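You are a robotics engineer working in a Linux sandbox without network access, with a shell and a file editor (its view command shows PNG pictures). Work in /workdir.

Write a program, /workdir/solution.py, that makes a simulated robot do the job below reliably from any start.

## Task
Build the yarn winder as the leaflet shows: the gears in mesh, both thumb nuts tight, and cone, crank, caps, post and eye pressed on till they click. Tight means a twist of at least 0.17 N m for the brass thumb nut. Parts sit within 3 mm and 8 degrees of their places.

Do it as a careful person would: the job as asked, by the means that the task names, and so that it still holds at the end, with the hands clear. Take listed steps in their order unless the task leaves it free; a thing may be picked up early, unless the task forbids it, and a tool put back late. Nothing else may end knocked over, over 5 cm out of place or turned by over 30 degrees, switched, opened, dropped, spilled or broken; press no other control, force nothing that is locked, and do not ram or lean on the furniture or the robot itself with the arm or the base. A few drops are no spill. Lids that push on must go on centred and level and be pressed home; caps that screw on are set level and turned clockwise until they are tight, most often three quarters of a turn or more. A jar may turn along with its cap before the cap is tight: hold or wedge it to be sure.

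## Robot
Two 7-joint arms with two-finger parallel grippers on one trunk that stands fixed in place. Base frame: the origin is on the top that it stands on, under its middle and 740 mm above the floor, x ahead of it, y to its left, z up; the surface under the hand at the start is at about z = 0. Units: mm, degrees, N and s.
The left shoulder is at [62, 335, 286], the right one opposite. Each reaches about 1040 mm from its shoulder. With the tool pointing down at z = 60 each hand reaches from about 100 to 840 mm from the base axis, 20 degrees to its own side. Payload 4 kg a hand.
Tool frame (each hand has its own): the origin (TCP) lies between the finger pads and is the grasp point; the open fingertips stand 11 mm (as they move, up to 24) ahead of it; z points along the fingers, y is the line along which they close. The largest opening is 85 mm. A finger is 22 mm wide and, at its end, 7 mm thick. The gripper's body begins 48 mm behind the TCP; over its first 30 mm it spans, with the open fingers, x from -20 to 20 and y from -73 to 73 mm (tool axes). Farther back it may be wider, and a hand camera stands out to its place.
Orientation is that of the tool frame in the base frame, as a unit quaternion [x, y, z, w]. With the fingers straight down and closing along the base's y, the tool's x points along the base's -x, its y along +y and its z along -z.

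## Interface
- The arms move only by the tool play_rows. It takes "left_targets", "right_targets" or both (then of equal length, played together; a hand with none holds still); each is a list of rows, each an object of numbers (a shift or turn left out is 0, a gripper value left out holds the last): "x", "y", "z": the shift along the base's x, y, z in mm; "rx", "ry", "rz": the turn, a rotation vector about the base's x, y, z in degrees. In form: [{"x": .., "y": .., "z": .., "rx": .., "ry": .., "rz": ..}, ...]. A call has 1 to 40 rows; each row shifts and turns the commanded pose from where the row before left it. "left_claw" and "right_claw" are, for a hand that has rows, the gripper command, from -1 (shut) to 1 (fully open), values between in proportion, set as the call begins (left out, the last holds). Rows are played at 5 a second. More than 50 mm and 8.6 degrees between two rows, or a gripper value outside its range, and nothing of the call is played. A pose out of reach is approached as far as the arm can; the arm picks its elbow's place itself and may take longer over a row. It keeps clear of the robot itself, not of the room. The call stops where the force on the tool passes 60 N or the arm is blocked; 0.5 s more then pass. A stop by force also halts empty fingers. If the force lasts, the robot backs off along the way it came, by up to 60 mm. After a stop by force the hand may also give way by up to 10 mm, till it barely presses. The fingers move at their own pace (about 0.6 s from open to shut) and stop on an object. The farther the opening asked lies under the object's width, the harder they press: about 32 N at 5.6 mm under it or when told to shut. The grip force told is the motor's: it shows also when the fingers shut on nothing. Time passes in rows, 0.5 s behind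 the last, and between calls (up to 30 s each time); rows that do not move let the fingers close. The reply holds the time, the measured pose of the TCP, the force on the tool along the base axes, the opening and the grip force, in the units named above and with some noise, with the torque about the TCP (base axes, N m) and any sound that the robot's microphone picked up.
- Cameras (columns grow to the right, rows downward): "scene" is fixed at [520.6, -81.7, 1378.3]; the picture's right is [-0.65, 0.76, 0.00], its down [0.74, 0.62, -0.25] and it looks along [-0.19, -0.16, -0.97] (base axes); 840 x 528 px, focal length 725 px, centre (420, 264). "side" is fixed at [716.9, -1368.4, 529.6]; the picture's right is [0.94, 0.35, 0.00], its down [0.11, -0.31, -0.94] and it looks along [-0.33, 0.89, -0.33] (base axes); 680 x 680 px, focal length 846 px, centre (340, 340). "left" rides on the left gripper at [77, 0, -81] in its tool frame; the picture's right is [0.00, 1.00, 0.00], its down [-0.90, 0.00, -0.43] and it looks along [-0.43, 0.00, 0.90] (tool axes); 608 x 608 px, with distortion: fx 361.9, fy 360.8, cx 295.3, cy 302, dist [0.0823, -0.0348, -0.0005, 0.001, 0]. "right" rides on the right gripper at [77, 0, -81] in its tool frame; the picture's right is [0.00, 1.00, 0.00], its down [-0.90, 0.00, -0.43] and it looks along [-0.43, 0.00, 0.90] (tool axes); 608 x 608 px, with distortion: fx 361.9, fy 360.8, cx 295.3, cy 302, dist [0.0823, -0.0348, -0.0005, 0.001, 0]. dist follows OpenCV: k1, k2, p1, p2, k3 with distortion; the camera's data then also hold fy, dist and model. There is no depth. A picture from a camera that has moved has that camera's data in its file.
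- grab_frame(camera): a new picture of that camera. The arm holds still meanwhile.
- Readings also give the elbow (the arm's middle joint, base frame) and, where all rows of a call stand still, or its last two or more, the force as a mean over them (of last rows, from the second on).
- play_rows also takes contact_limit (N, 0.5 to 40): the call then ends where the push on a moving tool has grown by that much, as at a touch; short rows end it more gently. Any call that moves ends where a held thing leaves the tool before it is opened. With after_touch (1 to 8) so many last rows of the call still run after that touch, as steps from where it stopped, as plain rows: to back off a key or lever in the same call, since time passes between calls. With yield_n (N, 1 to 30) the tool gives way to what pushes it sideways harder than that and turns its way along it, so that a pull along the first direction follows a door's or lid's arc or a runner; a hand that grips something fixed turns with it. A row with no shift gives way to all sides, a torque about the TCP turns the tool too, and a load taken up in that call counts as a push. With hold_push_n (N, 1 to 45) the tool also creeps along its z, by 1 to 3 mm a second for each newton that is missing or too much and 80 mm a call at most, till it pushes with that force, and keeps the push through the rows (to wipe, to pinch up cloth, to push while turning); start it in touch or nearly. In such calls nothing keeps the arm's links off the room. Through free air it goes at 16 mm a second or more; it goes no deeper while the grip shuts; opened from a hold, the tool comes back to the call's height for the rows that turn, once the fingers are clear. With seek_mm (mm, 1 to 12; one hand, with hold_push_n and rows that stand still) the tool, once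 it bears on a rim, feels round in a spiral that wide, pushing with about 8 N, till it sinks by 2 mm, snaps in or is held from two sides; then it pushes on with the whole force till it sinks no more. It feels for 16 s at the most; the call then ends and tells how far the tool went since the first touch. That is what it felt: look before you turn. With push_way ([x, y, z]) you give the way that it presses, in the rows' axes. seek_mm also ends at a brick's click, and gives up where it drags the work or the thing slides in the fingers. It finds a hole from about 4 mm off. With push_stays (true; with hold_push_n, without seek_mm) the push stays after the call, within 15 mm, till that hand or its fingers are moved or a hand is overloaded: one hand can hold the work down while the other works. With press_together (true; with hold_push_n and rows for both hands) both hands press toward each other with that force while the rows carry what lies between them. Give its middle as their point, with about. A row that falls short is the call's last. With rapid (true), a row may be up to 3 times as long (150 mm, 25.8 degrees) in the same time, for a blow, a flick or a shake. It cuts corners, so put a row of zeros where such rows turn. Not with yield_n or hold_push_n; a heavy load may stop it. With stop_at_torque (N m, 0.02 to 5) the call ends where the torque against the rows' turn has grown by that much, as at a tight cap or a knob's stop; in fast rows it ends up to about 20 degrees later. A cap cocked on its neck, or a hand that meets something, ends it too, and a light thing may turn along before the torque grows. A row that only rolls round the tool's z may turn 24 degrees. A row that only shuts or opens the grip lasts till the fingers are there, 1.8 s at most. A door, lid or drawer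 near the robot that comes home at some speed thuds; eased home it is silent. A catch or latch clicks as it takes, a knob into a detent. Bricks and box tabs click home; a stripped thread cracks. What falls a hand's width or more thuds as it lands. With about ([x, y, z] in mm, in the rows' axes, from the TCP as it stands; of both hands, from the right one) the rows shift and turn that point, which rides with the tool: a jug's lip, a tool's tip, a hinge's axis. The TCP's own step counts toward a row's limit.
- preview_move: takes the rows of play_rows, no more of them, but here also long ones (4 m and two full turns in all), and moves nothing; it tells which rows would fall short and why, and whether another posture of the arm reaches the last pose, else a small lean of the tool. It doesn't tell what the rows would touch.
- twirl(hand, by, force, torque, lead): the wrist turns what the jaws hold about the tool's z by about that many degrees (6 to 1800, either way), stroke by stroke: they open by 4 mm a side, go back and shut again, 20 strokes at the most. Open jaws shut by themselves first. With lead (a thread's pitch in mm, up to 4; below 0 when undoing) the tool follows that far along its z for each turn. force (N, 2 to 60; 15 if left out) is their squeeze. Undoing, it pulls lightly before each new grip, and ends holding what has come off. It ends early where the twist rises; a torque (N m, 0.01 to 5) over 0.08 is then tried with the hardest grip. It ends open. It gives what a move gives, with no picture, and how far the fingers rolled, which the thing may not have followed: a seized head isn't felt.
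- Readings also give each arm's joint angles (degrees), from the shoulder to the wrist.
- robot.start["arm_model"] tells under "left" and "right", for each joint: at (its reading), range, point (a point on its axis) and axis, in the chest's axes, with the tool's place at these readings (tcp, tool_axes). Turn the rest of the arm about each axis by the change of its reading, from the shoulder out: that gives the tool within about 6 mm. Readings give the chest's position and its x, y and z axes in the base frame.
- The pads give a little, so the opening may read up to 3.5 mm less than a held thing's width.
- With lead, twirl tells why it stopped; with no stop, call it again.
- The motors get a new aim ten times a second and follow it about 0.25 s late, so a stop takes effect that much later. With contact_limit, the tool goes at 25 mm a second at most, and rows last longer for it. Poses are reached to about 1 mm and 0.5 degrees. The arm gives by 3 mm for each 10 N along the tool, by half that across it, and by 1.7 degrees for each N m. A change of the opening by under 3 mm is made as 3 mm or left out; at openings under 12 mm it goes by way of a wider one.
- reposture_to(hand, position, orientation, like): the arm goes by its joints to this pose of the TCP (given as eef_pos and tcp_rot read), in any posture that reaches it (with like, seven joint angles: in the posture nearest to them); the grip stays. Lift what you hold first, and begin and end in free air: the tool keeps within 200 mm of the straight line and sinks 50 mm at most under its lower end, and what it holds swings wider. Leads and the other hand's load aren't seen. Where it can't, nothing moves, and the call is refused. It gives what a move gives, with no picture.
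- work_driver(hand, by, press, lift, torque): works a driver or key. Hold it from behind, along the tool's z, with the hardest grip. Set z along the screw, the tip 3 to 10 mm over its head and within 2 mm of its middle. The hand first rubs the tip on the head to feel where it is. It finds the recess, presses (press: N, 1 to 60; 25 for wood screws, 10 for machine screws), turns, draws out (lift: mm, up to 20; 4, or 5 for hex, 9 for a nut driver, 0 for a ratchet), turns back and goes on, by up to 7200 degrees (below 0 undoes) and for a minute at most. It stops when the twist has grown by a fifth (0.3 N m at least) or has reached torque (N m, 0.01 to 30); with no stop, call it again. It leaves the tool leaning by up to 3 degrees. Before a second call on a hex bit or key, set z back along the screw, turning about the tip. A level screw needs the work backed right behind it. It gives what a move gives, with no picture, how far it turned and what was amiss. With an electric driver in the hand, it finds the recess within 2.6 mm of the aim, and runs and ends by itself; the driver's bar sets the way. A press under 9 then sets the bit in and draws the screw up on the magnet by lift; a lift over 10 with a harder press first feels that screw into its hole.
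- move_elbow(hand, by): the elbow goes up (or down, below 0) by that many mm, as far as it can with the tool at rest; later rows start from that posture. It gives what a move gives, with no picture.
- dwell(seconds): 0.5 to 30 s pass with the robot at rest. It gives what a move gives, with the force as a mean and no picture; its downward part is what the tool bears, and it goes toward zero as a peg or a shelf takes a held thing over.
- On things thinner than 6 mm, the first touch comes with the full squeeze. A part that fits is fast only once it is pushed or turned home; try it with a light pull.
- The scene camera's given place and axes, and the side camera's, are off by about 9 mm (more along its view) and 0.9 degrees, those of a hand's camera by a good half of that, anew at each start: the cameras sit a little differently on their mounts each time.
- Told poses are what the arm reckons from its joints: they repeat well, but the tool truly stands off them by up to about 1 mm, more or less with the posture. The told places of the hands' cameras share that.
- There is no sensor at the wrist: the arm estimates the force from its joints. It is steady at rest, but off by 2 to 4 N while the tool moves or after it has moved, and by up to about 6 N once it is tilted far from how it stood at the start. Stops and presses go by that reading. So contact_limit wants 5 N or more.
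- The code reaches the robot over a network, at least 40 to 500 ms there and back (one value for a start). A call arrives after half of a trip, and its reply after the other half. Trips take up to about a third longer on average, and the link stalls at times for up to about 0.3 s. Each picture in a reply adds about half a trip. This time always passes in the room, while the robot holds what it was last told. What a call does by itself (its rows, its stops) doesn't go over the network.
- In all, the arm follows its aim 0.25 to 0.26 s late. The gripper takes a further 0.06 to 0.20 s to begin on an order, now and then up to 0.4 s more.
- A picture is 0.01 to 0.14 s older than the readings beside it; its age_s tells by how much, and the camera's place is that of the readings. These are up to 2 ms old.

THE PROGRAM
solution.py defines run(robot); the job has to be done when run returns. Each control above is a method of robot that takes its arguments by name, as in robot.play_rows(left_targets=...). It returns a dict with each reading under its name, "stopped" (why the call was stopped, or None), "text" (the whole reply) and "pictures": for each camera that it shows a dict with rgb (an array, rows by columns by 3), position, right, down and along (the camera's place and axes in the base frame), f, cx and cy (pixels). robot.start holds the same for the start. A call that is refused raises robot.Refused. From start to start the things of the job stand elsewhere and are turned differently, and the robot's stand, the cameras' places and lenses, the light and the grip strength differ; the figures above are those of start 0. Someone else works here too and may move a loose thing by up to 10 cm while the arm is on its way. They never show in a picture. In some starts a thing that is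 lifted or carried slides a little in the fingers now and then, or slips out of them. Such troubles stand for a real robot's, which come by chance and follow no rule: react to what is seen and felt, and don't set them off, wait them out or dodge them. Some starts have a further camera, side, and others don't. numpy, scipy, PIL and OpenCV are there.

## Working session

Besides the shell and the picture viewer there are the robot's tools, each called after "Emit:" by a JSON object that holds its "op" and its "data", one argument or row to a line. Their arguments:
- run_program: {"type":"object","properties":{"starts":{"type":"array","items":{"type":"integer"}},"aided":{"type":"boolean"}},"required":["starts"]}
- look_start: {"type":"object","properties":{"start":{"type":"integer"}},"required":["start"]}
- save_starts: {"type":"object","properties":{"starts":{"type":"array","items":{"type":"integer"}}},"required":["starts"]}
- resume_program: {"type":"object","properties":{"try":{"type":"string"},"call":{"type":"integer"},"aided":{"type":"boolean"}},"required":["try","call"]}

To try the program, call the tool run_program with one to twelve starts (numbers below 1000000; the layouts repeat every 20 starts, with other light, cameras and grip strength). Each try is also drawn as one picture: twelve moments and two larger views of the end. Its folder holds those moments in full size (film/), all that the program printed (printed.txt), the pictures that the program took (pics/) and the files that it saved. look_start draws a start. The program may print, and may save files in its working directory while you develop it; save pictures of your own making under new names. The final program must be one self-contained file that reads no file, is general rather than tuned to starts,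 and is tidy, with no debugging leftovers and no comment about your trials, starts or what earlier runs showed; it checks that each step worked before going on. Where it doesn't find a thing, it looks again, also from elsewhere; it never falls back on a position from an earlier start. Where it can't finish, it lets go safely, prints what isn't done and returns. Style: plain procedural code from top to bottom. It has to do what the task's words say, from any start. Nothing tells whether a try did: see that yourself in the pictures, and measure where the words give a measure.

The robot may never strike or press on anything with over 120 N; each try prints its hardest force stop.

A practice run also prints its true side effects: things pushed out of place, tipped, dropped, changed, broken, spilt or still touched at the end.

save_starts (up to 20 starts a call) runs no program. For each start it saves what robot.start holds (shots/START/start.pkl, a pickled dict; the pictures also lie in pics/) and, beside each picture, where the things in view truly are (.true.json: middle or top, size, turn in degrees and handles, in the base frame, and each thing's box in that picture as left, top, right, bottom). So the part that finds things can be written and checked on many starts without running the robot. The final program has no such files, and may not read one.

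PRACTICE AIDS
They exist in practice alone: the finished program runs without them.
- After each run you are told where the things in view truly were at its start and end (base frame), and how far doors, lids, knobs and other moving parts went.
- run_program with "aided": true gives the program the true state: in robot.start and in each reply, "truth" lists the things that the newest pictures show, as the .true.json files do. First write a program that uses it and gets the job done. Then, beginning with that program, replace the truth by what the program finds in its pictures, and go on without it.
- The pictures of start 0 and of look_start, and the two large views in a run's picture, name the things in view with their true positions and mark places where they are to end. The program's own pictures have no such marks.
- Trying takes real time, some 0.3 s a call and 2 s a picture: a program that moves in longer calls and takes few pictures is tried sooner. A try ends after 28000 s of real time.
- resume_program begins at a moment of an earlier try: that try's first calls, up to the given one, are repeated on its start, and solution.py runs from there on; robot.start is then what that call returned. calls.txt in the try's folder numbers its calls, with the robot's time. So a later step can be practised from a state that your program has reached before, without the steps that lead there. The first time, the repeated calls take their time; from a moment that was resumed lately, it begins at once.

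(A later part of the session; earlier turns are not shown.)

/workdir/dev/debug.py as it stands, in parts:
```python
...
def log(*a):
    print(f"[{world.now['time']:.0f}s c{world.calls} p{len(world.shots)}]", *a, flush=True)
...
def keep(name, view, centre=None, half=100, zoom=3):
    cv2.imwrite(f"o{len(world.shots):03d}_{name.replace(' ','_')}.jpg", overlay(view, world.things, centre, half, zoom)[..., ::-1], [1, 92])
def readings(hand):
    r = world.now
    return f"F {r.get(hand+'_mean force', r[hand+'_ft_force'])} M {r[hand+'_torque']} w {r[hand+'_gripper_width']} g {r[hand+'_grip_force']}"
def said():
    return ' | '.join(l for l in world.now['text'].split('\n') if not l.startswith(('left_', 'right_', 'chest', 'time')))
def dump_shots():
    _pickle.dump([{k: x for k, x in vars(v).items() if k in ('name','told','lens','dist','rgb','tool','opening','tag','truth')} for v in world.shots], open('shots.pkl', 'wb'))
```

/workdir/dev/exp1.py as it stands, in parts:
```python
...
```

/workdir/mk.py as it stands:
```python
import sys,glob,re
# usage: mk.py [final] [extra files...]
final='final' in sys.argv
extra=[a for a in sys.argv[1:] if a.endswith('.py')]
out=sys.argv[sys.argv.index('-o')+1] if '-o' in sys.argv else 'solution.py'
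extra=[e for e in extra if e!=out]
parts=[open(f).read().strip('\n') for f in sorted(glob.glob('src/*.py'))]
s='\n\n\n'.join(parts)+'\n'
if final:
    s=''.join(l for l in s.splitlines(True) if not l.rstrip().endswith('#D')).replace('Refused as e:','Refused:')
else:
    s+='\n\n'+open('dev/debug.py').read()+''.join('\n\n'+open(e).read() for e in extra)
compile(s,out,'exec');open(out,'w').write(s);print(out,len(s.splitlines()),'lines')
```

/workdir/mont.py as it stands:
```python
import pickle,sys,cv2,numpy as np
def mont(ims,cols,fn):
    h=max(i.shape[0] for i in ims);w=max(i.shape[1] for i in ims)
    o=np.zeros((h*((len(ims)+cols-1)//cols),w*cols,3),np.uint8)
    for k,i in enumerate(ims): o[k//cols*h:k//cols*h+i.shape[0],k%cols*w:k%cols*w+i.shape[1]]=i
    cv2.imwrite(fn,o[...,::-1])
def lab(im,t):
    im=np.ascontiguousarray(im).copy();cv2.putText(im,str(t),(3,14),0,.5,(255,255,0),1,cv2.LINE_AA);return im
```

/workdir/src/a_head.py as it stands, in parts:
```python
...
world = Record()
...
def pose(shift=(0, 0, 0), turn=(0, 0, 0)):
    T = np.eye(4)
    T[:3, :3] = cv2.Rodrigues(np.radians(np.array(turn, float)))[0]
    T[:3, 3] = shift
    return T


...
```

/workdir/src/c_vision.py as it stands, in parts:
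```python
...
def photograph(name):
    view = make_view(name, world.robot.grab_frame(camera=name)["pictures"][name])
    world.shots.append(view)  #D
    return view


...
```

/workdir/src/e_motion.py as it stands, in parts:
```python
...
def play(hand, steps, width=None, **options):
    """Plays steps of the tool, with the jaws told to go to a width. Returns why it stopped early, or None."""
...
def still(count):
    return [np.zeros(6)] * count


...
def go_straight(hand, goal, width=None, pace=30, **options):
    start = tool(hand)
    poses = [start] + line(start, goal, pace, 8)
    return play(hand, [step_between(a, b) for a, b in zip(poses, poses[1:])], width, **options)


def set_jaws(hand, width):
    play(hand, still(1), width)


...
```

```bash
    for n,k,x,y,z,yaw in [('b1','bush',447,6,0,0),('b2','bush',332,182,0,0),('b3','bush',222,84,0,0),('pinion','pinion',464,102,0,129),('double','double gear',157,109,0,161),('gear','drive gear',346,-354,0,-4),('s1','spacer',175,-10,0,0),('s2','spacer',339,-452,0,0),('bridge','bridge',486,-115,12,-90),('grip','grip',202,-174,0,0),('platter','platter',410,222,0,-130),('n1','nut',501,-447,0,0),('n2','nut',437,-289,0,0),('endcap','end cap',431,-447,0,0),('gcap','green cap',329,47,0,0),('post','post',499.9,196,0,62)]:
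        P[n] = thing(k, pose((x,y,z))@spin(yaw))
    return P
def rest(t): return [o for o in world.things if o is not t]
def xpick(t, hand, yaw, tipz, width, x=0):
    w = min(width+14, 85)
    def G(): return pointing(apply(t.T,(x,0,tipz+fingertip(width))), yaw() if callable(yaw) else yaw)
    assert travel(hand, raised(G(), max(SHAPES[t.kind].height-tipz+25, 50)), w)
    v = photograph(hand); T0 = t.T
    t.T, s = fit_pose(t.kind, t.T, [v], (3,3,.2,0,0,8), others=rest(t))
    log('pick', t.kind, fmt(t.T), 'moved', step_between(T0,t.T), 'score %.2f'%s); keep('pick_'+t.kind, v, t.T[:3,3], 100 if t.kind!='bridge' else 300, 3 if t.kind!='bridge' else 1.5)
    go_straight(hand, raised(G(), 15)); go_straight(hand, G(), contact_limit=12)
    log('  at', step_between(G(), tool(hand)), readings(hand))
    set_jaws(hand, 0)
    log('  shut', step_between(G(), tool(hand)), readings(hand))
    t.hand = hand; t.in_hand = inv(tool(hand))@t.T; t.in_hand[1,3] = 0
    go_straight(hand, raised(tool(hand), 50))
def xalign(t, seat, yaw, hover, parent=None, round_=True):
    """seat in base frame; yaw of the tool relative to base"""
    hand = t.hand
    def goal(dz):
        S = raised(world.base.T@seat, dz)
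        if round_:
            cur = heading((S@inv(t.in_hand))[:3,1]) - 90
            S = S@spin(heading(world.base.T[:3,0]) + yaw - cur)
        return S@inv(t.in_hand)
    assert travel(hand, goal(hover))
    v = photograph(hand); B0 = world.base.T
    B, s = fit_pose('base', B0, [v], (2,2,.3,0,0,1), others=rest(world.base))
    for o in world.things:
        if o.built: o.T = B@inv(B0)@o.T
    world.base.T = B; T0 = t.T
    t.T, s2 = fit_pose(t.kind, t.T, [v], (1,.4,.4,.3,.5,2), frame=tool(hand), others=rest(t), reaches=(4,2,1.5))
    d = inv(tool(hand))@t.T; dd = step_between(t.in_hand, d); t.in_hand = d
    log('align base', fmt(B), '%.2f'%s, 'in hand', dd, '%.2f'%s2); keep('align_'+t.kind, v, t.T[:3,3], 200, 2)
    return goal
def rel(t, seat): return step_between(seat, inv(world.base.T)@t.T)
def xrelease(t, seat, width):
    hand = t.hand; t.hand = None; t.built = True; t.T = world.base.T@seat
    set_jaws(hand, width+12); go_straight(hand, raised(tool(hand), 70))
def xinsert(t, seat, yaw, entry, width, round_=True, push=10, off=(0,0)):
    hand = t.hand
    goal = xalign(t, seat, yaw, entry+10, round_=round_)
    go_straight(hand, pose((*off,0))@goal(entry+2.5)); log('  hover', rel(t,seat), readings(hand))
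    st = go_straight(hand, pose((*off,0))@goal(-2), pace=4, contact_limit=7); log('  down', rel(t,seat), readings(hand), said())
    if rel(t,seat)[2] > 2:
        play(hand, still(3), hold_push_n=push, seek_mm=3); log('  seek', rel(t,seat), readings(hand), said())
    if rel(t,seat)[2] > 2:
        st = go_straight(hand, raised(tool(hand), -rel(t,seat)[2]-2), pace=4, contact_limit=12); log('  down', rel(t,seat), readings(hand), said())
    return goal
def run(robot):
    P = setup3(robot)
    try:
        for n, x, off in (('b1',-31,(0,0)),('b2',8,(1.5,0)),('b3',50,(0,2.5))):
            t = P[n]; xpick(t, 'left', 90, 8, 12.6); seat = pose((x,0,14))
            xinsert(t, seat, 180, 30, 12.6, off=off); xrelease(t, seat, 12.6)
        for n, h, x, tipz in (('pinion','left',-31,35),('double','left',8,23),('gear','right',50,35)):
            t = P[n]; y0 = heading(t.T[:3,0]); xpick(t, h, lambda: heading(t.T[:3,0]) + (0 if n!='gear' else 180), tipz, 20); seat = pose((x,0,16.5))@spin(180 if n!='gear' else 180)
            xinsert(t, seat, 180, 27.5, 20, round_=False); xrelease(t, seat, 20)
            v = photograph(h); T0 = t.T; t.T, s = fit_pose(t.kind, t.T, [v], (1,1,1,0,0,8), others=rest(t)); log('  check', rel(t,seat), s); keep('done_'+n, v, t.T[:3,3], 200, 2)
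        for n, x in (('s1',-62),('s2',92)):
            t = P[n]; xpick(t, 'right', 180, 14, 16); seat = pose((x,0,14))
            xinsert(t, seat, 180 if x>0 else 0, 52, 16); xrelease(t, seat, 16)
        t = P['bridge']; xpick(t, 'right', lambda: heading(t.T[:3,0]), -3, 32); seat = pose((15,0,46))
        xinsert(t, seat, 0, 36, 32, round_=False); xrelease(t, seat, 32)
        v = photograph('right'); keep('done_bridge', v, t.T[:3,3], 300, 1.5)
    finally:
        dump_shots(); _pickle.dump({k:v for k,v in vars(world).items() if k not in('robot','shots','now')} | {'P':P}, open('state.pkl','wb'))
EOF
python3 mk.py dev/exp1.py; python3 -c "
import time;t=time.time()
exec(open('solution.py').read());print(time.time()-t)
for k,s in SHAPES.items(): print(k,len(s.points),len(s.cloud),len(s.planes))
import pickle
class R: pass
r=R();r.start=pickle.load(open('shots/3/start.pkl','rb'));P=setup3(r)
g=pointing((447,6,90),90)
t=time.time();print(easiest_posture('left',g),time.time()-t)
for legs in routes('left',g): t=time.time();print([len(l) for l in legs],is_free('left',legs,obstacles(),85),time.time()-t)
"
```

```text
solution.py 839 lines
1.0925021171569824
base 4432 700 270
bush 752 96 68
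pinion 2108 414 158
double gear 2968 504 326
drive gear 2860 582 222
spacer 784 152 34
bridge 780 278 10
nut 560 136 68
platter 888 264 84
cone 1904 604 84
green cap 568 136 66
crank 904 170 60
grip 624 128 34
end cap 312 72 50
post 756 224 30
eye 300 104 32
[40.74 39.86  1.51 91.84 -1.3  48.32 51.28] 0.014157533645629883
[1, 88, 20] True 0.0747077465057373
[1, 110, 20] True 0.09122753143310547
[3, 89, 23] True 0.07719135284423828
[3, 110, 23] True 0.0931558609008789
[10, 92, 30] True 0.08884501457214355
[10, 112, 30] True 0.10128927230834961
[1, 88, 20] True 0.07884860038757324
[1, 110, 20] True 0.0928499698638916
[3, 89, 23] True 0.07940387725830078
[3, 110, 23] True 0.09135913848876953
[10, 92, 30] True 0.08651304244995117
[10, 112, 30] True 0.09987354278564453
```

Emit:
{"op": "run_program", "data": {
  "starts": [3]
}}

```text
start 3: the program ran to its end; ended at 257 s after 145 calls; force stops 0; side effects: none; picture: runs/008_start3/film.png
truly, at the start (base frame, mm): brass bush middle [447.0, 6.0, 14.0], turned 105.0 degrees; brass bush middle [332.0, 182.0, 14.0], turned 28.0 degrees; brass bush middle [222.0, 84.0, 14.0], turned -12.0 degrees; blue pinion middle [464.0, 102.0, 33.0], turned 129.0 degrees; white double gear middle [157.0, 109.0, 19.0], turned 161.0 degrees; green drive gear middle [346.0, -354.0, 33.0], turned -4.0 degrees; black spacer middle [175.0, -10.0, 16.0], turned -176.0 degrees; black spacer middle [339.0, -452.0, 16.0], turned -48.0 degrees; grey bridge plate middle [486.0, -115.0, 16.0], turned -90.0 degrees; white crank grip middle [202.0, -174.0, 12.0], turned -114.0 degrees; blue platter middle [410.0, 222.0, 14.0], turned -130.0 degrees; brass thumb nut middle [501.0, -447.0, 7.0], turned -179.0 degrees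; brass thumb nut middle [437.0, -289.0, 7.0], turned 140.0 degrees; purple crank middle [600.0, -381.0, 12.0], turned -45.0 degrees; black end cap middle [431.0, -447.0, 7.0], turned 44.0 degrees; white yarn cone middle [575.0, 181.0, 17.0], turned -178.0 degrees
truly, at the end (base frame, mm): brass bush middle [506.0, 33.0, 14.0], turned 100.0 degrees; brass bush middle [370.0, -112.0, 28.0], turned 29.0 degrees; brass bush middle [370.0, -154.0, 28.0], turned -12.0 degrees; blue pinion middle [370.0, -72.0, 48.0], turned 90.0 degrees; white double gear middle [370.0, -112.0, 36.0], turned 91.0 degrees; green drive gear middle [370.0, -154.0, 50.0], turned 89.0 degrees; black spacer middle [370.0, -41.0, 30.0], turned -86.0 degrees; black spacer middle [370.0, -195.0, 30.0], turned -138.0 degrees; grey bridge plate middle [371.0, -120.0, 64.0], turned -90.0 degrees; white crank grip middle [202.0, -174.0, 12.0], turned -114.0 degrees; blue platter middle [410.0, 222.0, 14.0], turned -130.0 degrees; brass thumb nut middle [501.0, -447.0, 7.0], turned -179.0 degrees; brass thumb nut middle [437.0, -289.0, 7.0], turned 140.0 degrees; purple crank middle [600.0, -381.0, 12.0], turned -45.0 degrees; black end cap middle [431.0, -447.0, 7.0], turned 44.0 degrees; white yarn cone middle [575.0, 181.0, 17.0], turned -178.0 degrees
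7  0.13 54.93  0.    0.14 -1.38] F [-0.7, 0.3, -0.9] M [-0.2, -0.22, -0.01] w 16.0 g 33.3
[222s c107 p19]   down [ 0.44 -0.17  0.23  0.   -0.02 -1.38] F [0.1, -0.4, 4.5] M [-0.08, -0.07, 0.07] w 16.0 g 32.5 right joints allow a turn about the tool's z of: [130.0, -360.0]
[233s c111 p20] pick bridge (486.1,-114.3,11.7) yaw -89.9 lean 0.0 moved [ 0.1   0.69 -0.34  0.    0.    0.06] score 0.92
[236s c113 p20]   at [-0.5  -0.09 -0.49  0.   -0.16  0.1 ] F [-1.5, -0.2, -0.1] M [0.03, -0.16, 0.04] w 46.0 g 0.1
[238s c114 p20]   shut [-0.5  -0.29 -0.49  0.   -0.16  0.1 ] F [-1.46, -0.41, 0.12] M [0.07, -0.14, 0.04] w 32.0 g 33.0
[242s c117 p21] align base (370.4,-103.6,-0.5) yaw -90.0 lean 0.0 0.84 in hand [-0.06  0.63  0.13 -0.11 -0.01 -0.01] 0.76
[244s c118 p21]   hover [ 0.52  0.67 38.69 -0.46 -0.25 -0.1 ] F [0.4, 1.7, 0.3] M [-0.17, 0.12, -0.06] w 32.0 g 33.1
[246s c119 p21]    stopped: play_rows stopped in row 7 (right hand): the force on the tool changed by as much as was asked; the commanded pose now lies on the row's line, as far along as the tool got
[246s c119 p21]   down [-0.79  0.44 22.5   0.02  0.08 -0.1 ] F [1.0, 0.9, -1.4] M [-0.3, -0.01, 0.0] w 32.0 g 33.1 right joints allow a turn about the tool's z of: [300.0, -190.0] | stopped in row 7 (right hand): the force on the tool changed by as much as was asked; the commanded pose now lies on the row's line, as far along as the tool got
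[253s c120 p21]    stopped: play_rows stopped in row 3 (right hand): it sank and bears again, or is held from two sides; the commanded pose is now the measured one
[253s c120 p21]   seek [ 0.56  0.8  13.77 -0.38  4.21 -0.5 ] F [-0.82, -0.97, 7.65] M [-0.21, -0.21, -0.06] w 32.0 g 32.5 right joints allow a turn about the tool's z of: [300.0, -190.0] | the right tool went since the first touch: [0.4, -2.5, -6.6] | stopped in row 3 (right hand): it sank and bears again, or is held from two sides; the commanded pose is now the measured one
[254s c121 p21]    stopped: play_rows stopped in row 3 (right hand): the force on the tool changed by as much as was asked; the commanded pose now lies on the row's line, as far along as the tool got
[254s c121 p21]   down [ 0.56  0.8  13.77 -0.38  4.21 -0.5 ] F [1.0, 0.3, 2.2] M [-0.13, -0.03, -0.07] w 32.0 g 33.2 right joints allow a turn about the tool's z of: [300.0, -190.0] | stopped in row 3 (right hand): the force on the tool changed by as much as was asked; the commanded pose now lies on the row's line, as far along as the tool got
```

```bash
cd /workdir; sed -e 's/; the commanded pose[^|]*//g' -e 's/[a-z]* joints allow a turn[^]]*]//' runs/008_start3/printed.txt | cut -c1-260; ls runs/008_start3
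```

```text
[5s c2 p1] pick bush (447.8,4.8,-0.0) yaw -0.2 lean 0.0 moved [ 0.8  -1.18 -0.    0.    0.   -0.17] score 0.07
[9s c4 p1]   at [-0.5   0.28  0.01  0.16  0.    0.16] F [0.2, -1.4, 0.8] M [0.3, -0.01, 0.02] w 26.8 g 0.1
[10s c5 p1]   shut [-0.8   0.38 -0.19  0.16  0.    0.16] F [-0.03, -1.67, 0.67] M [0.35, -0.04, -0.01] w 0.0 g 26.2
[14s c8 p2] align base (370.7,-102.6,-0.5) yaw -90.0 lean 0.0 0.64 in hand [-0.46  0.02 -0.04 -0.   -0.05  0.  ] 0.25
[16s c9 p2]   hover [-0.    0.13 32.57 -0.09 -0.09 89.96] F [-0.2, -0.6, 1.7] M [0.23, -0.16, -0.03] w 0.0 g 26.0
[18s c10 p2]    stopped: play_rows stopped in row 5 (left hand): the force on the tool changed by as much as was asked
[18s c10 p2]   down [ 0.55 -0.32 22.17 -0.09  0.04 89.96] F [-0.3, -1.2, 1.9] M [0.33, -0.07, 0.03] w 0.0 g 23.0  | stopped in row 5 (left hand): the force on the tool changed by as much as was asked
[35s c11 p2]   seek [-0.05  4.08 22.27 -0.09  0.04 89.63] F [-3.43, 1.33, 8.03] M [0.13, -0.06, -0.15] w 0.0 g 26.5  | the left tool went since the first touch: [4.2, 0.6, -0.1]
[37s c12 p2]    stopped: play_rows stopped in row 3 (left hand): the force on the tool changed by as much as was asked
[37s c12 p2]   down [-0.2   5.23 22.17 -0.09 -0.09 89.72] F [-0.9, -0.5, 0.9] M [0.16, -0.27, -0.15] w 0.0 g 26.3  | stopped in row 3 (left hand): the force on the tool changed by as much as was asked
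[43s c16 p3] pick bush (332.7,182.6,-0.0) yaw -0.6 lean 0.0 moved [ 0.69  0.63 -0.01  0.    0.   -0.6 ] score 0.69
[46s c18 p3]   at [ 0.11 -0.53  0.41  0.16 -0.    0.  ] F [-0.1, -1.9, 1.5] M [0.3, -0.19, 0.05] w 24.8 g 0.1
[48s c19 p3]   shut [ 0.01 -0.53  0.21  0.16 -0.    0.  ] F [-0.17, -1.74, 1.34] M [0.28, -0.2, 0.03] w 12.7 g 32.6
[49s c21 p3]    preview: right hand would fall short: row 18, 19, 20, 21, 22, 23, 24, 25, 26, 27, 28, 29 (row 18: the arm would meet the robot's body; short by 21.0 mm and 1.0 degrees; another posture of the arm reaches the last pose)
[49s c22 p3]    preview: right hand would fall short: row 18, 19, 20, 21, 22, 23, 24, 25, 26, 27, 28, 29, 30, 31 (row 18: the arm would meet the robot's body; short by 7.0 mm and 0.0 degrees; another posture of the arm reaches the last pose)
[49s c23 p3]    preview: right hand would fall short: row 21, 22, 23, 24, 25, 26, 27, 28, 29, 30, 31, 32, 33 (row 21: the arm would meet the robot's body; short by 20.0 mm and 1.0 degrees; another posture of the arm reaches the last pose)
[49s c24 p3]    preview: right hand would fall short: row 20, 21, 22, 23, 24, 25, 26, 27, 28, 29, 30, 31 (row 20: the arm would meet the robot's body; short by 5.0 mm and 0.0 degrees; another posture of the arm reaches the last pose)
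[67s c29 p4] align base (370.7,-102.5,-0.5) yaw -90.0 lean 0.0 0.69 in hand [-0.04 -0.38 -0.02  0.    0.04  0.09] 0.42
[69s c30 p4]   hover [ 0.54  2.04 32.23 -0.03 -0.29 89.14] F [-0.2, -1.1, 1.1] M [0.27, -0.16, 0.01] w 12.7 g 32.4
[70s c31 p4]    stopped: play_rows stopped in row 3 (left hand): the force on the tool changed by as much as was asked
[70s c31 p4]   down [ 0.74  2.05 30.53 -0.16  0.09 89.39] F [0.9, -2.2, 1.2] M [0.34, 0.02, 0.01] w 12.7 g 32.6  | stopped in row 3 (left hand): the force on the tool changed by as much as was asked
[77s c32 p4]    stopped: play_rows stopped in row 3 (left hand): it sank and bears again, or is held from two sides
[77s c32 p4]   seek [ 0.27 -0.31  0.43 -0.41 -0.54 89.39] F [-0.12, -1.18, 6.23] M [0.18, -0.18, -0.01] w 12.7 g 33.1  | the left tool went since the first touch: [-2.6, 0.7, -30.0] | stopped in row 3 (left hand): it sank and bears again, or is held from two s
[83s c36 p5] pick bush (222.6,84.6,0.0) yaw -3.5 lean 0.0 moved [ 0.56  0.62  0.01  0.    0.   -3.46] score 0.71
[86s c38 p5]   at [ 0.04  0.18  0.6   0.    0.16 -0.16] F [0.2, -1.1, 1.7] M [0.3, -0.13, 0.09] w 27.6 g 0.1
[88s c39 p5]   shut [-0.16  0.18  0.6   0.    0.16 -0.16] F [0.22, -1.03, 1.8] M [0.3, -0.13, 0.09] w 12.7 g 32.9
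[92s c42 p6] align base (370.8,-102.5,-0.8) yaw -90.0 lean 0.0 0.61 in hand [-0.63 -0.56  0.02  0.06 -0.24 -0.05] 0.46
[94s c43 p6]   hover [-3.17 -0.09 33.08  0.23  0.15 86.93] F [-0.1, -1.2, 1.0] M [0.17, -0.15, 0.02] w 12.7 g 33.3
[95s c44 p6]    stopped: play_rows stopped in row 3 (left hand): the force on the tool changed by as much as was asked
[95s c44 p6]   down [-2.61  0.07 30.68  0.23  0.28 86.77] F [0.2, -1.5, 1.4] M [0.19, -0.11, 0.05] w 12.7 g 32.6  | stopped in row 3 (left hand): the force on the tool changed by as much as was asked
[101s c45 p6]    stopped: play_rows stopped in row 3 (left hand): it sank and bears again, or is held from two sides
[101s c45 p6]   seek [-0.13 -0.14  0.98  0.12 -0.36 86.93] F [-0.41, -0.69, 6.29] M [0.25, -0.13, -0.14] w 12.7 g 32.9  | the left tool went since the first touch: [-0.7, -1.9, -30.0] | stopped in row 3 (left hand): it sank and bears again, or is held from two
[107s c49 p7] pick pinion (464.8,102.7,-0.0) yaw 128.9 lean 0.0 moved [ 0.75  0.73 -0.02  0.    0.   -0.15] score 0.51
[111s c51 p7]   at [-0.55  0.37 -0.5  -0.    0.26 -0.03] F [-0.6, -0.5, 1.3] M [0.11, -0.24, 0.01] w 33.5 g 0.0
[112s c52 p7]   shut [-0.35  0.27 -0.1  -0.16  0.2  -0.03] F [-0.45, -0.72, 1.39] M [0.18, -0.22, 0.02] w 20.0 g 32.8
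[117s c55 p8] align base (371.1,-102.0,-0.6) yaw -90.0 lean 0.0 0.82 in hand [-0.6  -1.04  0.09  0.24 -0.18 -0.04] 0.49
[119s c56 p8]   hover [ 0.14 -0.38 30.29  0.17  0.17  0.04] F [-0.3, -1.7, 0.7] M [0.29, -0.07, -0.02] w 20.0 g 32.5
[122s c57 p8]   down [ 0.23  0.4  -1.21  0.25  0.09  0.04] F [-1.4, -0.5, 4.8] M [0.18, -0.2, -0.02] w 20.0 g 32.5 
[124s c59 p9]   check [ 0.18  0.19 -0.35  0.    0.    0.04] 0.5622993027864135
[129s c61 p10] pick double gear (157.5,109.7,-0.0) yaw 160.6 lean 0.0 moved [ 0.45  0.72 -0.01  0.    0.   -0.38] score 0.54
[132s c63 p10]   at [-0.15  0.38  0.49 -0.25 -0.07 -0.07] F [-0.5, -1.1, -0.2] M [0.27, -0.06, 0.05] w 32.4 g 0.0
[134s c64 p10]   shut [-0.25  0.28  0.59  0.34 -0.06 -0.07] F [0.03, -0.72, 0.79] M [0.22, 0.09, 0.03] w 20.0 g 32.5
[140s c67 p11] align base (370.8,-102.6,-0.6) yaw -90.0 lean 0.0 0.73 in hand [-1.35 -0.71  0.41  0.16 -0.54  0.92] 0.29
[142s c68 p11]   hover [-0.41  0.21 29.86 -0.1   0.08 -0.06] F [0.8, -0.5, 0.5] M [0.13, 0.03, 0.02] w 20.0 g 32.5
[145s c69 p11]    stopped: play_rows stopped in row 8 (left hand): the force on the tool changed by as much as was asked
[145s c69 p11]   down [ 0.26  0.11  0.66 -0.1   0.24 -0.22] F [-0.4, -2.1, 3.5] M [0.43, -0.1, 0.18] w 20.0 g 32.9  | stopped in row 8 (left hand): the force on the tool changed by as much as was asked
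[147s c71 p12]   check [-0.17 -0.36  1.3   0.    0.    0.95] 0.5874313476653937
[154s c73 p13] pick drive gear (346.1,-353.3,-0.1) yaw -4.0 lean 0.0 moved [ 0.07  0.74 -0.06  0.    0.   -0.02] score 0.54
[158s c75 p13]   at [ 0.63  0.26 -0.26 -0.46  0.02 -0.11] F [0.9, -0.5, -1.1] M [0.03, -0.02, 0.09] w 34.5 g 0.0
[159s c76 p13]   shut [ 0.63  0.36  0.04 -0.46  0.02 -0.11] F [0.93, -0.08, -1.1] M [-0.01, -0.02, 0.09] w 20.0 g 32.5
[170s c81 p14] align base (370.4,-103.8,-0.5) yaw -90.0 lean 0.0 0.91 in hand [-0.44  0.36 -0.16 -0.23 -0.19 -0.02] 0.50
[172s c82 p14]   hover [ 0.45  1.07 30.18  0.02 -0.13  0.21] F [0.2, 2.7, 1.3] M [-0.42, -0.02, 0.07] w 20.0 g 32.9
[175s c83 p14]    stopped: play_rows stopped in row 9 (right hand): the force on the tool changed by as much as was asked
[175s c83 p14]   down [-0.15 -0.44  0.68  0.02 -0.13 -0.28] F [-1.2, 0.6, 0.2] M [-0.28, -0.14, 0.13] w 20.0 g 32.8  | stopped in row 9 (right hand): the force on the tool changed by as much as was asked
[178s c85 p15]   check [-0.41 -0.76  0.56  0.    0.   -0.36] 0.610485132927493
[183s c87 p16] pick spacer (175.1,-9.8,-0.0) yaw -1.6 lean 0.0 moved [ 0.08  0.23 -0.04  0.    0.   -1.62] score 0.79
[186s c89 p16]   at [-0.88 -0.03 -0.61 -0.11 -0.11  0.11] F [0.8, 0.9, 1.3] M [-0.14, -0.04, -0.05] w 29.6 g 0.1
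[188s c90 p16]   shut [ 0.12  0.17  0.49  0.34 -0.23  0.  ] F [-0.5, 0.85, 0.15] M [-0.15, -0.28, 0.04] w 16.0 g 32.5
[193s c93 p17] align base (370.3,-103.8,-0.6) yaw -90.0 lean 0.0 0.66 in hand [ 0.3   0.41  0.32 -0.08 -0.37  0.03] 0.40
[195s c94 p17]   hover [ -0.08   0.15  54.45  -0.3    0.46 178.72] F [0.6, -0.2, 1.1] M [-0.04, -0.03, 0.03] w 16.0 g 32.3
[199s c95 p17]   down [ -0.42   0.54   0.55  -0.42  -0.42 178.15] F [0.6, -0.9, 5.3] M [-0.22, 0.07, -0.08] w 16.0 g 33.2 
[206s c99 p18] pick spacer (339.1,-451.4,-0.0) yaw -1.7 lean 0.0 moved [ 0.1   0.59 -0.02  0.    0.   -1.75] score 0.77
[210s c101 p18]   at [-0.9   0.01 -0.62 -0.11 -0.23 -0.23] F [-0.3, -0.3, 0.9] M [0.05, -0.08, 0.03] w 30.8 g 0.0
[211s c102 p18]   shut [-0.5  -0.09 -0.12 -0.23 -0.   -0.34] F [-0.43, 0.79, 0.04] M [-0.29, 0.03, -0.03] w 16.0 g 32.4
[217s c105 p19] align base (370.6,-103.7,-0.5) yaw -90.1 lean 0.0 0.74 in hand [-0.88 -0.48 -0.    0.1  -0.14 -0.14] 0.48
[219s c106 p19]   hover [-0.37  0.13 54.93  0.    0.14 -1.38] F [-0.7, 0.3, -0.9] M [-0.2, -0.22, -0.01] w 16.0 g 33.3
[222s c107 p19]   down [ 0.44 -0.17  0.23  0.   -0.02 -1.38] F [0.1, -0.4, 4.5] M [-0.08, -0.07, 0.07] w 16.0 g 32.5 
[233s c111 p20] pick bridge (486.1,-114.3,11.7) yaw -89.9 lean 0.0 moved [ 0.1   0.69 -0.34  0.    0.    0.06] score 0.92
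[236s c113 p20]   at [-0.5  -0.09 -0.49  0.   -0.16  0.1 ] F [-1.5, -0.2, -0.1] M [0.03, -0.16, 0.04] w 46.0 g 0.1
[238s c114 p20]   shut [-0.5  -0.29 -0.49  0.   -0.16  0.1 ] F [-1.46, -0.41, 0.12] M [0.07, -0.14, 0.04] w 32.0 g 33.0
[242s c117 p21] align base (370.4,-103.6,-0.5) yaw -90.0 lean 0.0 0.84 in hand [-0.06  0.63  0.13 -0.11 -0.01 -0.01] 0.76
[244s c118 p21]   hover [ 0.52  0.67 38.69 -0.46 -0.25 -0.1 ] F [0.4, 1.7, 0.3] M [-0.17, 0.12, -0.06] w 32.0 g 33.1
[246s c119 p21]    stopped: play_rows stopped in row 7 (right hand): the force on the tool changed by as much as was asked
[246s c119 p21]   down [-0.79  0.44 22.5   0.02  0.08 -0.1 ] F [1.0, 0.9, -1.4] M [-0.3, -0.01, 0.0] w 32.0 g 33.1  | stopped in row 7 (right hand): the force on the tool changed by as much as was asked
[253s c120 p21]    stopped: play_rows stopped in row 3 (right hand): it sank and bears again, or is held from two sides
[253s c120 p21]   seek [ 0.56  0.8  13.77 -0.38  4.21 -0.5 ] F [-0.82, -0.97, 7.65] M [-0.21, -0.21, -0.06] w 32.0 g 32.5  | the right tool went since the first touch: [0.4, -2.5, -6.6] | stopped in row 3 (right hand): it sank and bears again, or is held from 
[254s c121 p21]    stopped: play_rows stopped in row 3 (right hand): the force on the tool changed by as much as was asked
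[254s c121 p21]   down [ 0.56  0.8  13.77 -0.38  4.21 -0.5 ] F [1.0, 0.3, 2.2] M [-0.13, -0.03, -0.07] w 32.0 g 33.2  | stopped in row 3 (right hand): the force on the tool changed by as much as was asked
calls.txt
film
film.png
o001_pick_bush.jpg
o002_align_bush.jpg
o003_pick_bush.jpg
o004_align_bush.jpg
o005_pick_bush.jpg
o006_align_bush.jpg
o007_pick_pinion.jpg
o008_align_pinion.jpg
o009_done_pinion.jpg
o010_pick_double_gear.jpg
o011_align_double_gear.jpg
o012_done_double.jpg
o013_pick_drive_gear.jpg
o014_align_drive_gear.jpg
o015_done_gear.jpg
o016_pick_spacer.jpg
o017_align_spacer.jpg
o018_pick_spacer.jpg
o019_align_spacer.jpg
o020_pick_bridge.jpg
o021_align_bridge.jpg
o022_done_bridge.jpg
pics
printed.txt
shots.pkl
solution.py
state.pkl
```

View /workdir/runs/008_start3/film.png

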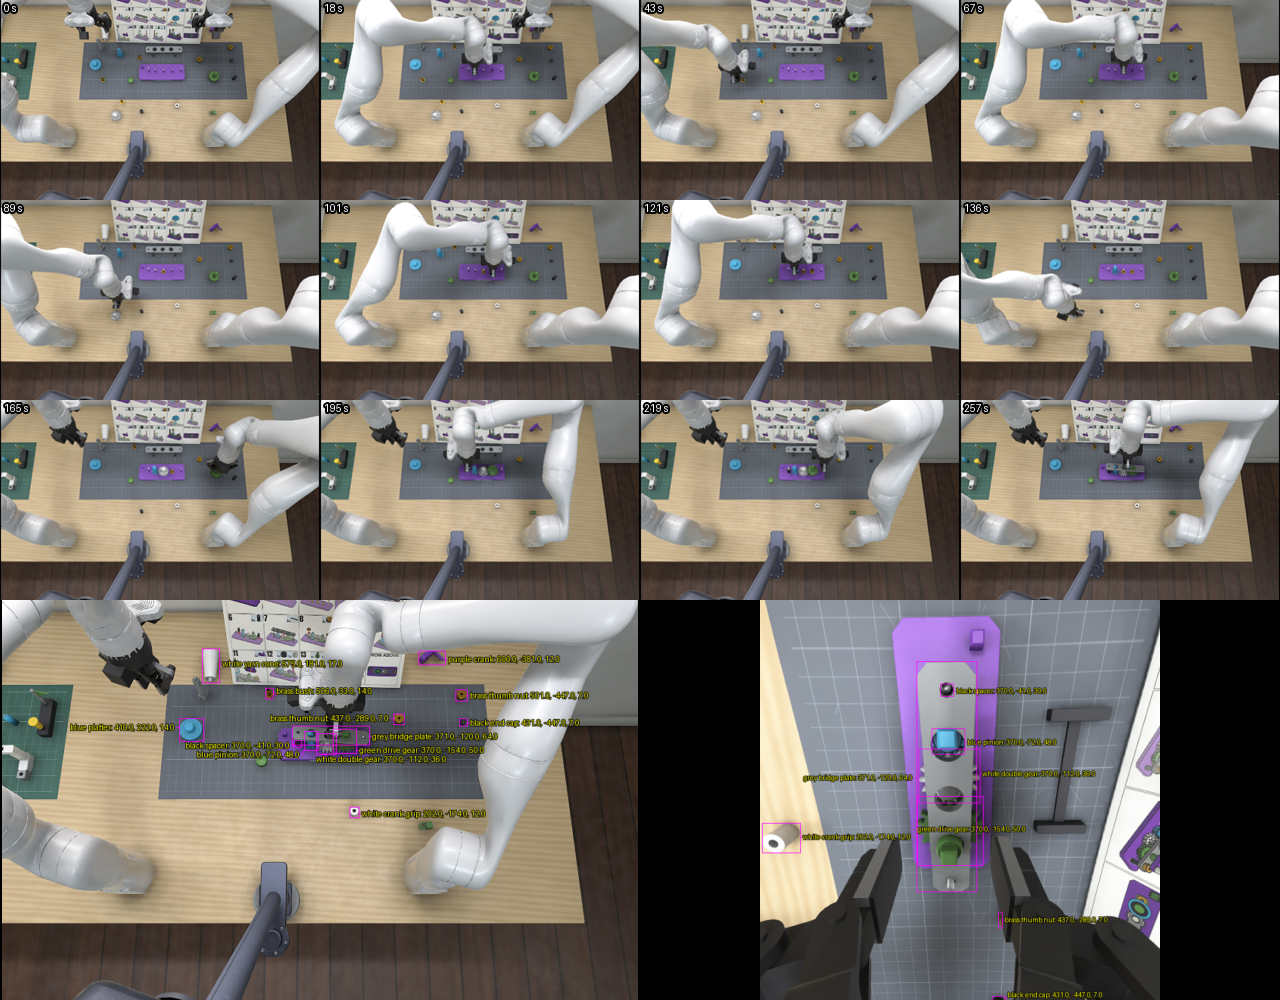

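```bash
cd /workdir; cat > mo.py <<'EOF'
# mo.py run pattern... -> v/a.png montage of overlays
import sys,glob,cv2,os
from mont import *
run=glob.glob(f'runs/{sys.argv[1]}*')[0];fs=[]
size=int(os.environ.get('S',480));cols=int(os.environ.get('C',4))
for p in sys.argv[2:]: fs+=sorted(glob.glob(f'{run}/*{p}*.jpg'))
mont([lab(cv2.resize(cv2.imread(f)[...,::-1],(size,size),interpolation=cv2.INTER_AREA),os.path.basename(f)[:-4]) for f in fs],min(cols,len(fs)),os.environ.get('O','v/a.png'));print(len(fs))
EOF
S=630 C=3 python3 mo.py 008 o004 o008 o011 o014 o019 o021
```

```text
6
```

View /workdir/v/a.png

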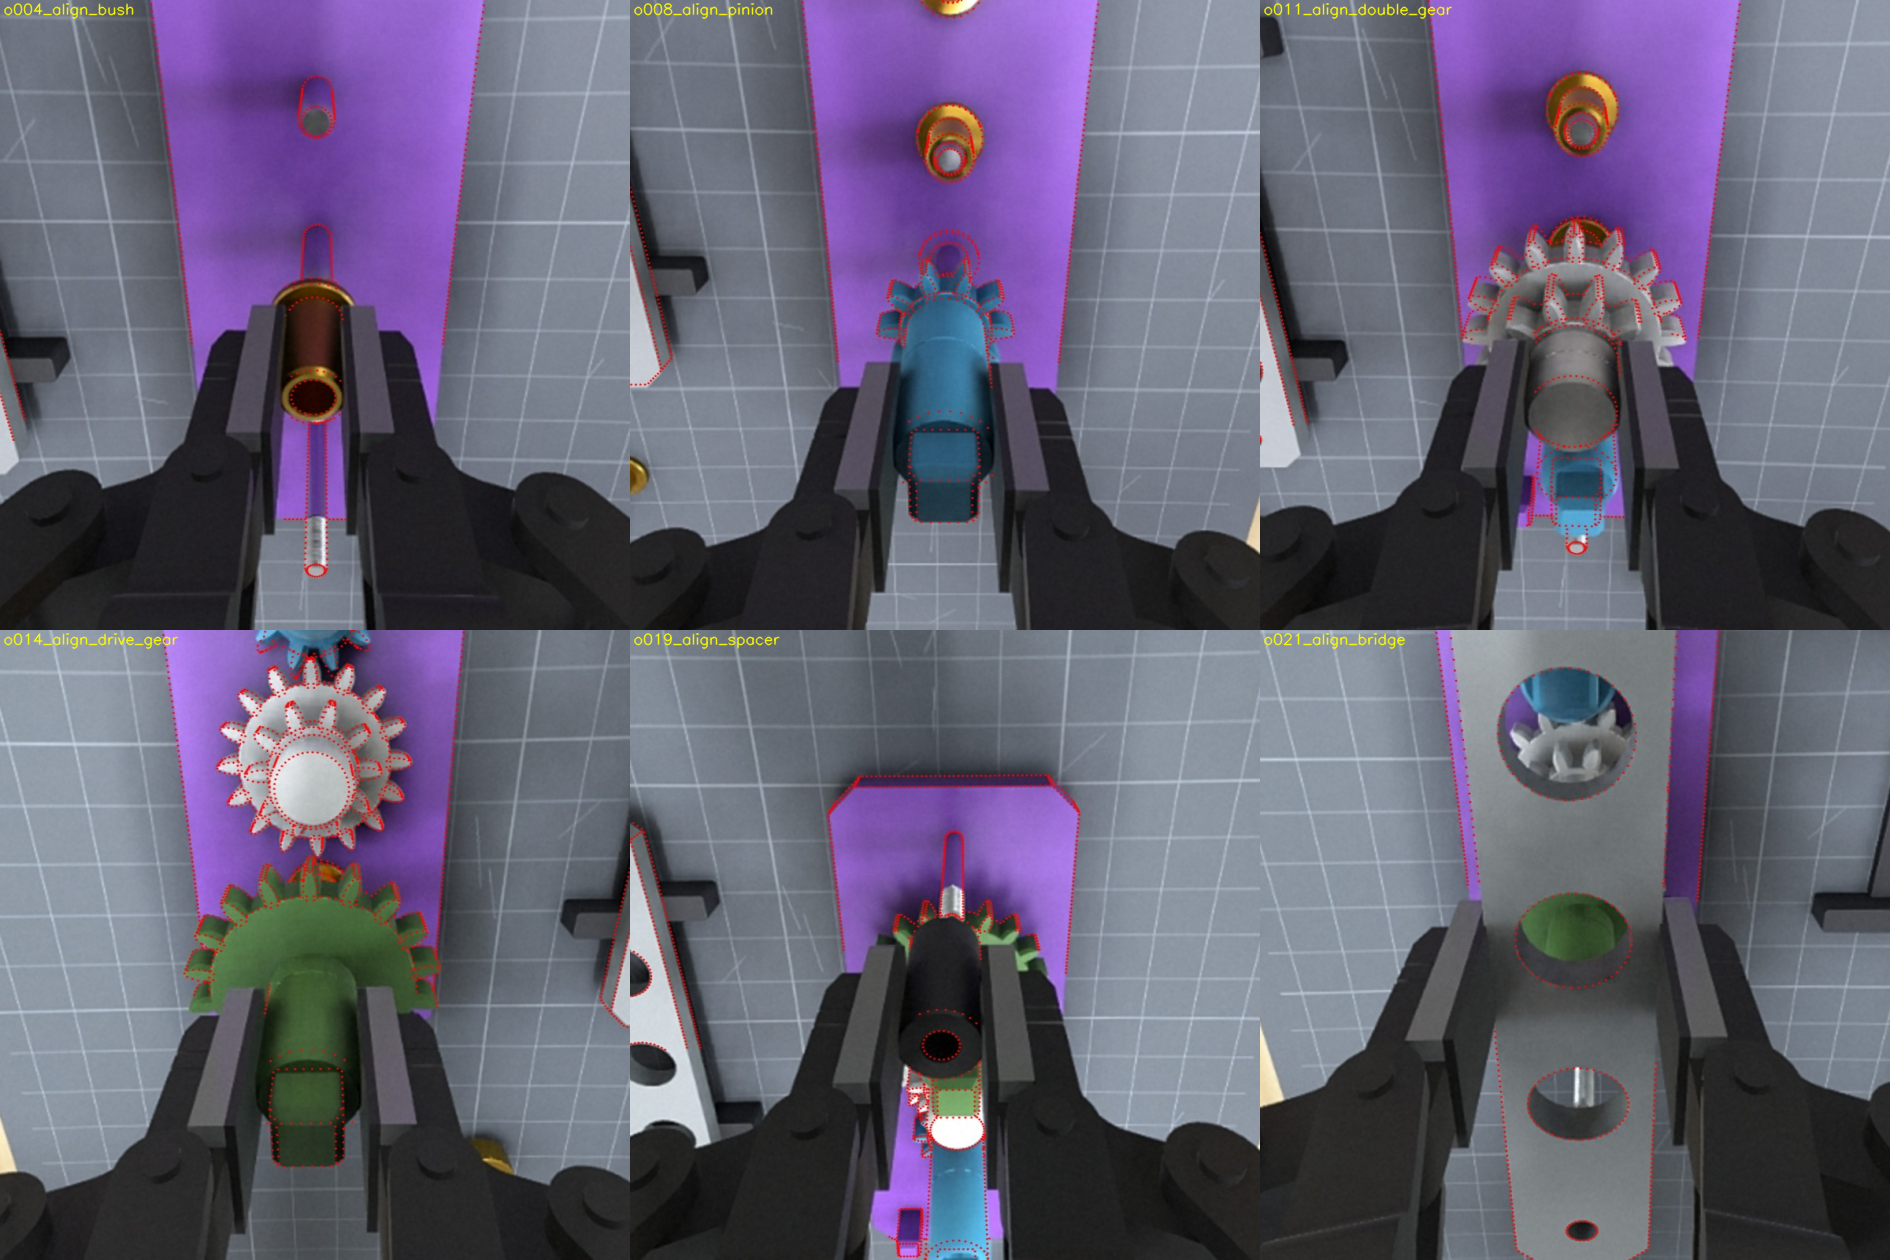

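```bash
cd /workdir; python3 - <<'EOF'
s=open('dev/exp1.py').read()
head,run=s.split('def run(robot):')
head=head.replace("""    log('pick', t.kind""","""    if s < .2 and t.kind=='bush':
        t.T = pose((506.5,33.5,0)); return xpick(t, hand, yaw, tipz, width, x)
    log('pick', t.kind""")
head+='''
def save_state(name, P):
    _pickle.dump({k:v for k,v in vars(world).items() if k not in('robot','shots','now')} | {'P':P}, open(f'state_{name}.pkl','wb')); log('STATE', name, len(world.shots)+world.calls)
def load_state(robot):
    import base64, zlib
    d = _pickle.loads(zlib.decompress(base64.b64decode(STATE))); P = d.pop('P'); vars(world).update(d); world.robot = robot; world.now = robot.start; world.shots = []; world.calls = 0
    return P
def roll(hand, deg, n=None, **k):
    n = n or int(abs(deg)/20)+1
    return play(hand, [np.r_[0,0,0,0,0,deg/n]]*n, **k)
'''
open('dev/xlib.py','w').write(head)
run=run.split("    finally:")[0].replace(",(1.5,0))",",(0,0))").replace(",(0,2.5))",",(0,0))")
run+='''        save_state('bridge', P)
        h = 'right'
        t = P['n2']; xpick(t, h, 180, 3, 25); seat = pose((92,0,54))
        goal = xalign(t, seat, 180+38, 22)
        go_straight(h, goal(14.5)); log('  hover', rel(t,seat), readings(h))
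        go_straight(h, goal(-2), pace=4, contact_limit=7); log('  down', rel(t,seat), readings(h), said())
        save_state('nut', P)
        play(h, still(3), hold_push_n=6, seek_mm=2); log('  seek', rel(t,seat), readings(h), said())
        for i in range(8):
            roll(h, -76, 6, hold_push_n=4, stop_at_torque=.25); log('  turn', rel(t,seat), readings(h), said())
            set_jaws(h, 33); roll(h, 76); set_jaws(h, 0); log('  regrip', rel(t,seat), readings(h), said())
        v = photograph(h); keep('nut', v, t.T[:3,3], 200, 2)
    finally:
        dump_shots()
'''
open('dev/exp1.py','w').write('def run(robot):'+run)
EOF
python3 mk.py dev/xlib.py dev/exp1.py
cat > pr.sh <<'EOF'
#!/bin/bash
sed -e 's/; the commanded pose[^|]*//g' -e 's/[a-z]* joints allow a turn[^]]*]//' -e 's/the force on the tool changed by as much as was asked/TOUCH/' runs/$1*/printed.txt | grep -v "stopped: play_rows stopped in row .*TOUCH" | cut -c1-${W:-240}
EOF
chmod +x pr.sh
```

```text
solution.py 865 lines
```

Emit:
{"op": "run_program", "data": {
  "starts": [3]
}}

```text
start 3: the program did not end by itself; ended at 1511 s after 1953 calls; force stops 0; side effects: none; picture: runs/009_start3/film.png
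truly, at the start (base frame, mm): brass bush middle [447.0, 6.0, 14.0], turned 105.0 degrees; brass bush middle [332.0, 182.0, 14.0], turned 28.0 degrees; brass bush middle [222.0, 84.0, 14.0], turned -12.0 degrees; blue pinion middle [464.0, 102.0, 33.0], turned 129.0 degrees; white double gear middle [157.0, 109.0, 19.0], turned 161.0 degrees; green drive gear middle [346.0, -354.0, 33.0], turned -4.0 degrees; black spacer middle [175.0, -10.0, 16.0], turned -176.0 degrees; black spacer middle [339.0, -452.0, 16.0], turned -48.0 degrees; grey bridge plate middle [486.0, -115.0, 16.0], turned -90.0 degrees; white crank grip middle [202.0, -174.0, 12.0], turned -114.0 degrees; blue platter middle [410.0, 222.0, 14.0], turned -130.0 degrees; brass thumb nut middle [501.0, -447.0, 7.0], turned -179.0 degrees; brass thumb nut middle [437.0, -289.0, 7.0], turned 140.0 degrees; purple crank middle [600.0, -381.0, 12.0], turned -45.0 degrees; black end cap middle [431.0, -447.0, 7.0], turned 44.0 degrees; white yarn cone middle [575.0, 181.0, 17.0], turned -178.0 degrees
truly, at the end (base frame, mm): brass bush middle [370.0, -73.0, 28.0], turned 105.0 degrees; brass bush middle [427.0, 150.0, 14.0], turned 27.0 degrees; brass bush middle [222.0, 84.0, 14.0], turned -12.0 degrees; blue pinion middle [464.0, 102.0, 33.0], turned 129.0 degrees; white double gear middle [157.0, 109.0, 19.0], turned 161.0 degrees; green drive gear middle [346.0, -354.0, 33.0], turned -4.0 degrees; black spacer middle [175.0, -10.0, 16.0], turned -176.0 degrees; black spacer middle [339.0, -452.0, 16.0], turned -48.0 degrees; grey bridge plate middle [486.0, -115.0, 16.0], turned -90.0 degrees; white crank grip middle [202.0, -174.0, 12.0], turned -114.0 degrees; blue platter middle [410.0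, 222.0, 14.0], turned -130.0 degrees; brass thumb nut middle [501.0, -447.0, 7.0], turned -179.0 degrees; brass thumb nut middle [437.0, -289.0, 7.0], turned 140.0 degrees; purple crank middle [600.0, -381.0, 12.0], turned -45.0 degrees; black end cap middle [431.0, -447.0, 7.0], turned 44.0 degrees; white yarn cone middle [575.0, 181.0, 17.0], turned -178.0 degrees
[5s c2 p1] pick bush (447.8,7.4,-0.0) yaw 0.6 lean 0.0 moved [ 0.81  1.37 -0.01  0.    0.    0.65] score 0.66
[9s c4 p1]   at [-0.71 -0.37 -0.59  0.08  0.24  0.  ] F [-0.2, -2.1, 0.9] M [0.38, -0.02, -0.01] w 26.8 g 0.1
[10s c5 p1]   shut [-0.71  0.13 -0.09  0.08 -0.41  0.  ] F [-0.7, -0.77, 1.56] M [0.07, -0.15, -0.08] w 12.7 g 32.9
[14s c8 p2] align base (370.8,-102.7,-0.5) yaw -90.0 lean 0.0 0.65 in hand [-0.16 -0.06 -0.03  0.01  0.01 -0.01] 0.28
[16s c9 p2]   hover [-0.32  0.69 32.67 -0.13 -0.15 90.47] F [-0.8, -1.2, 0.8] M [0.25, -0.29, -0.04] w 12.7 g 33.3
[17s c10 p2]    stopped: play_rows stopped in row 2 (left hand): the force on the tool changed by as much as was asked; the commanded pose now lies on the row's line, as far along as the tool got
[17s c10 p2]   down [-0.02  0.49 30.47 -0.13 -0.15 90.47] F [-1.4, 0.0, 1.4] M [0.09, -0.27, -0.06] w 12.7 g 33.2 left joints allow a turn about the tool's z of: [180.0, -260.0] | stopped in row 2 (left hand): the force on the tool changed by as much as was asked; the commanded pose now lies on the row's line, as far along as the tool got
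[23s c11 p2]    stopped: play_rows stopped in row 3 (left hand): it sank and bears again, or is held from two sides; the commanded pose is now the measured one
[23s c11 p2]   seek [ 0.87 -0.61  0.37 -0.26 -0.27 90.95] F [-0.72, -0.46, 5.79] M [0.17, 0.06, -0.11] w 12.7 g 32.8 left joints allow a turn about the tool's z of: [190.0, -260.0] | the left tool went since the first touch: [-1.5, -0.4, -30.0] | stopped in row 3 (left hand): it sank and bears again, or is held from two sides; the commanded pose is now the measured one
```

```bash
cd /workdir; ./pr.sh 009 | grep -v " at \| shut " | tail -62; tail -5 runs/009*/calls.txt | cut -c1-200
```

```text
[5s c2 p1] pick bush (447.8,7.4,-0.0) yaw 0.6 lean 0.0 moved [ 0.81  1.37 -0.01  0.    0.    0.65] score 0.66
[14s c8 p2] align base (370.8,-102.7,-0.5) yaw -90.0 lean 0.0 0.65 in hand [-0.16 -0.06 -0.03  0.01  0.01 -0.01] 0.28
[16s c9 p2]   hover [-0.32  0.69 32.67 -0.13 -0.15 90.47] F [-0.8, -1.2, 0.8] M [0.25, -0.29, -0.04] w 12.7 g 33.3
[17s c10 p2]   down [-0.02  0.49 30.47 -0.13 -0.15 90.47] F [-1.4, 0.0, 1.4] M [0.09, -0.27, -0.06] w 12.7 g 33.2  | stopped in row 2 (left hand): TOUCH
[23s c11 p2]    stopped: play_rows stopped in row 3 (left hand): it sank and bears again, or is held from two sides
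[23s c11 p2]   seek [ 0.87 -0.61  0.37 -0.26 -0.27 90.95] F [-0.72, -0.46, 5.79] M [0.17, 0.06, -0.11] w 12.7 g 32.8  | the left tool went since the first touch: [-1.5, -0.4, -30.0] | stopped in row 3 (left hand): it sank and bears again, o
1949 1476.5 s play_rows
1950 1477.2 s grab_frame
1951 1507.7 s preview_move
1952 1508.9 s play_rows
1953 1510.6 s grab_frame
```

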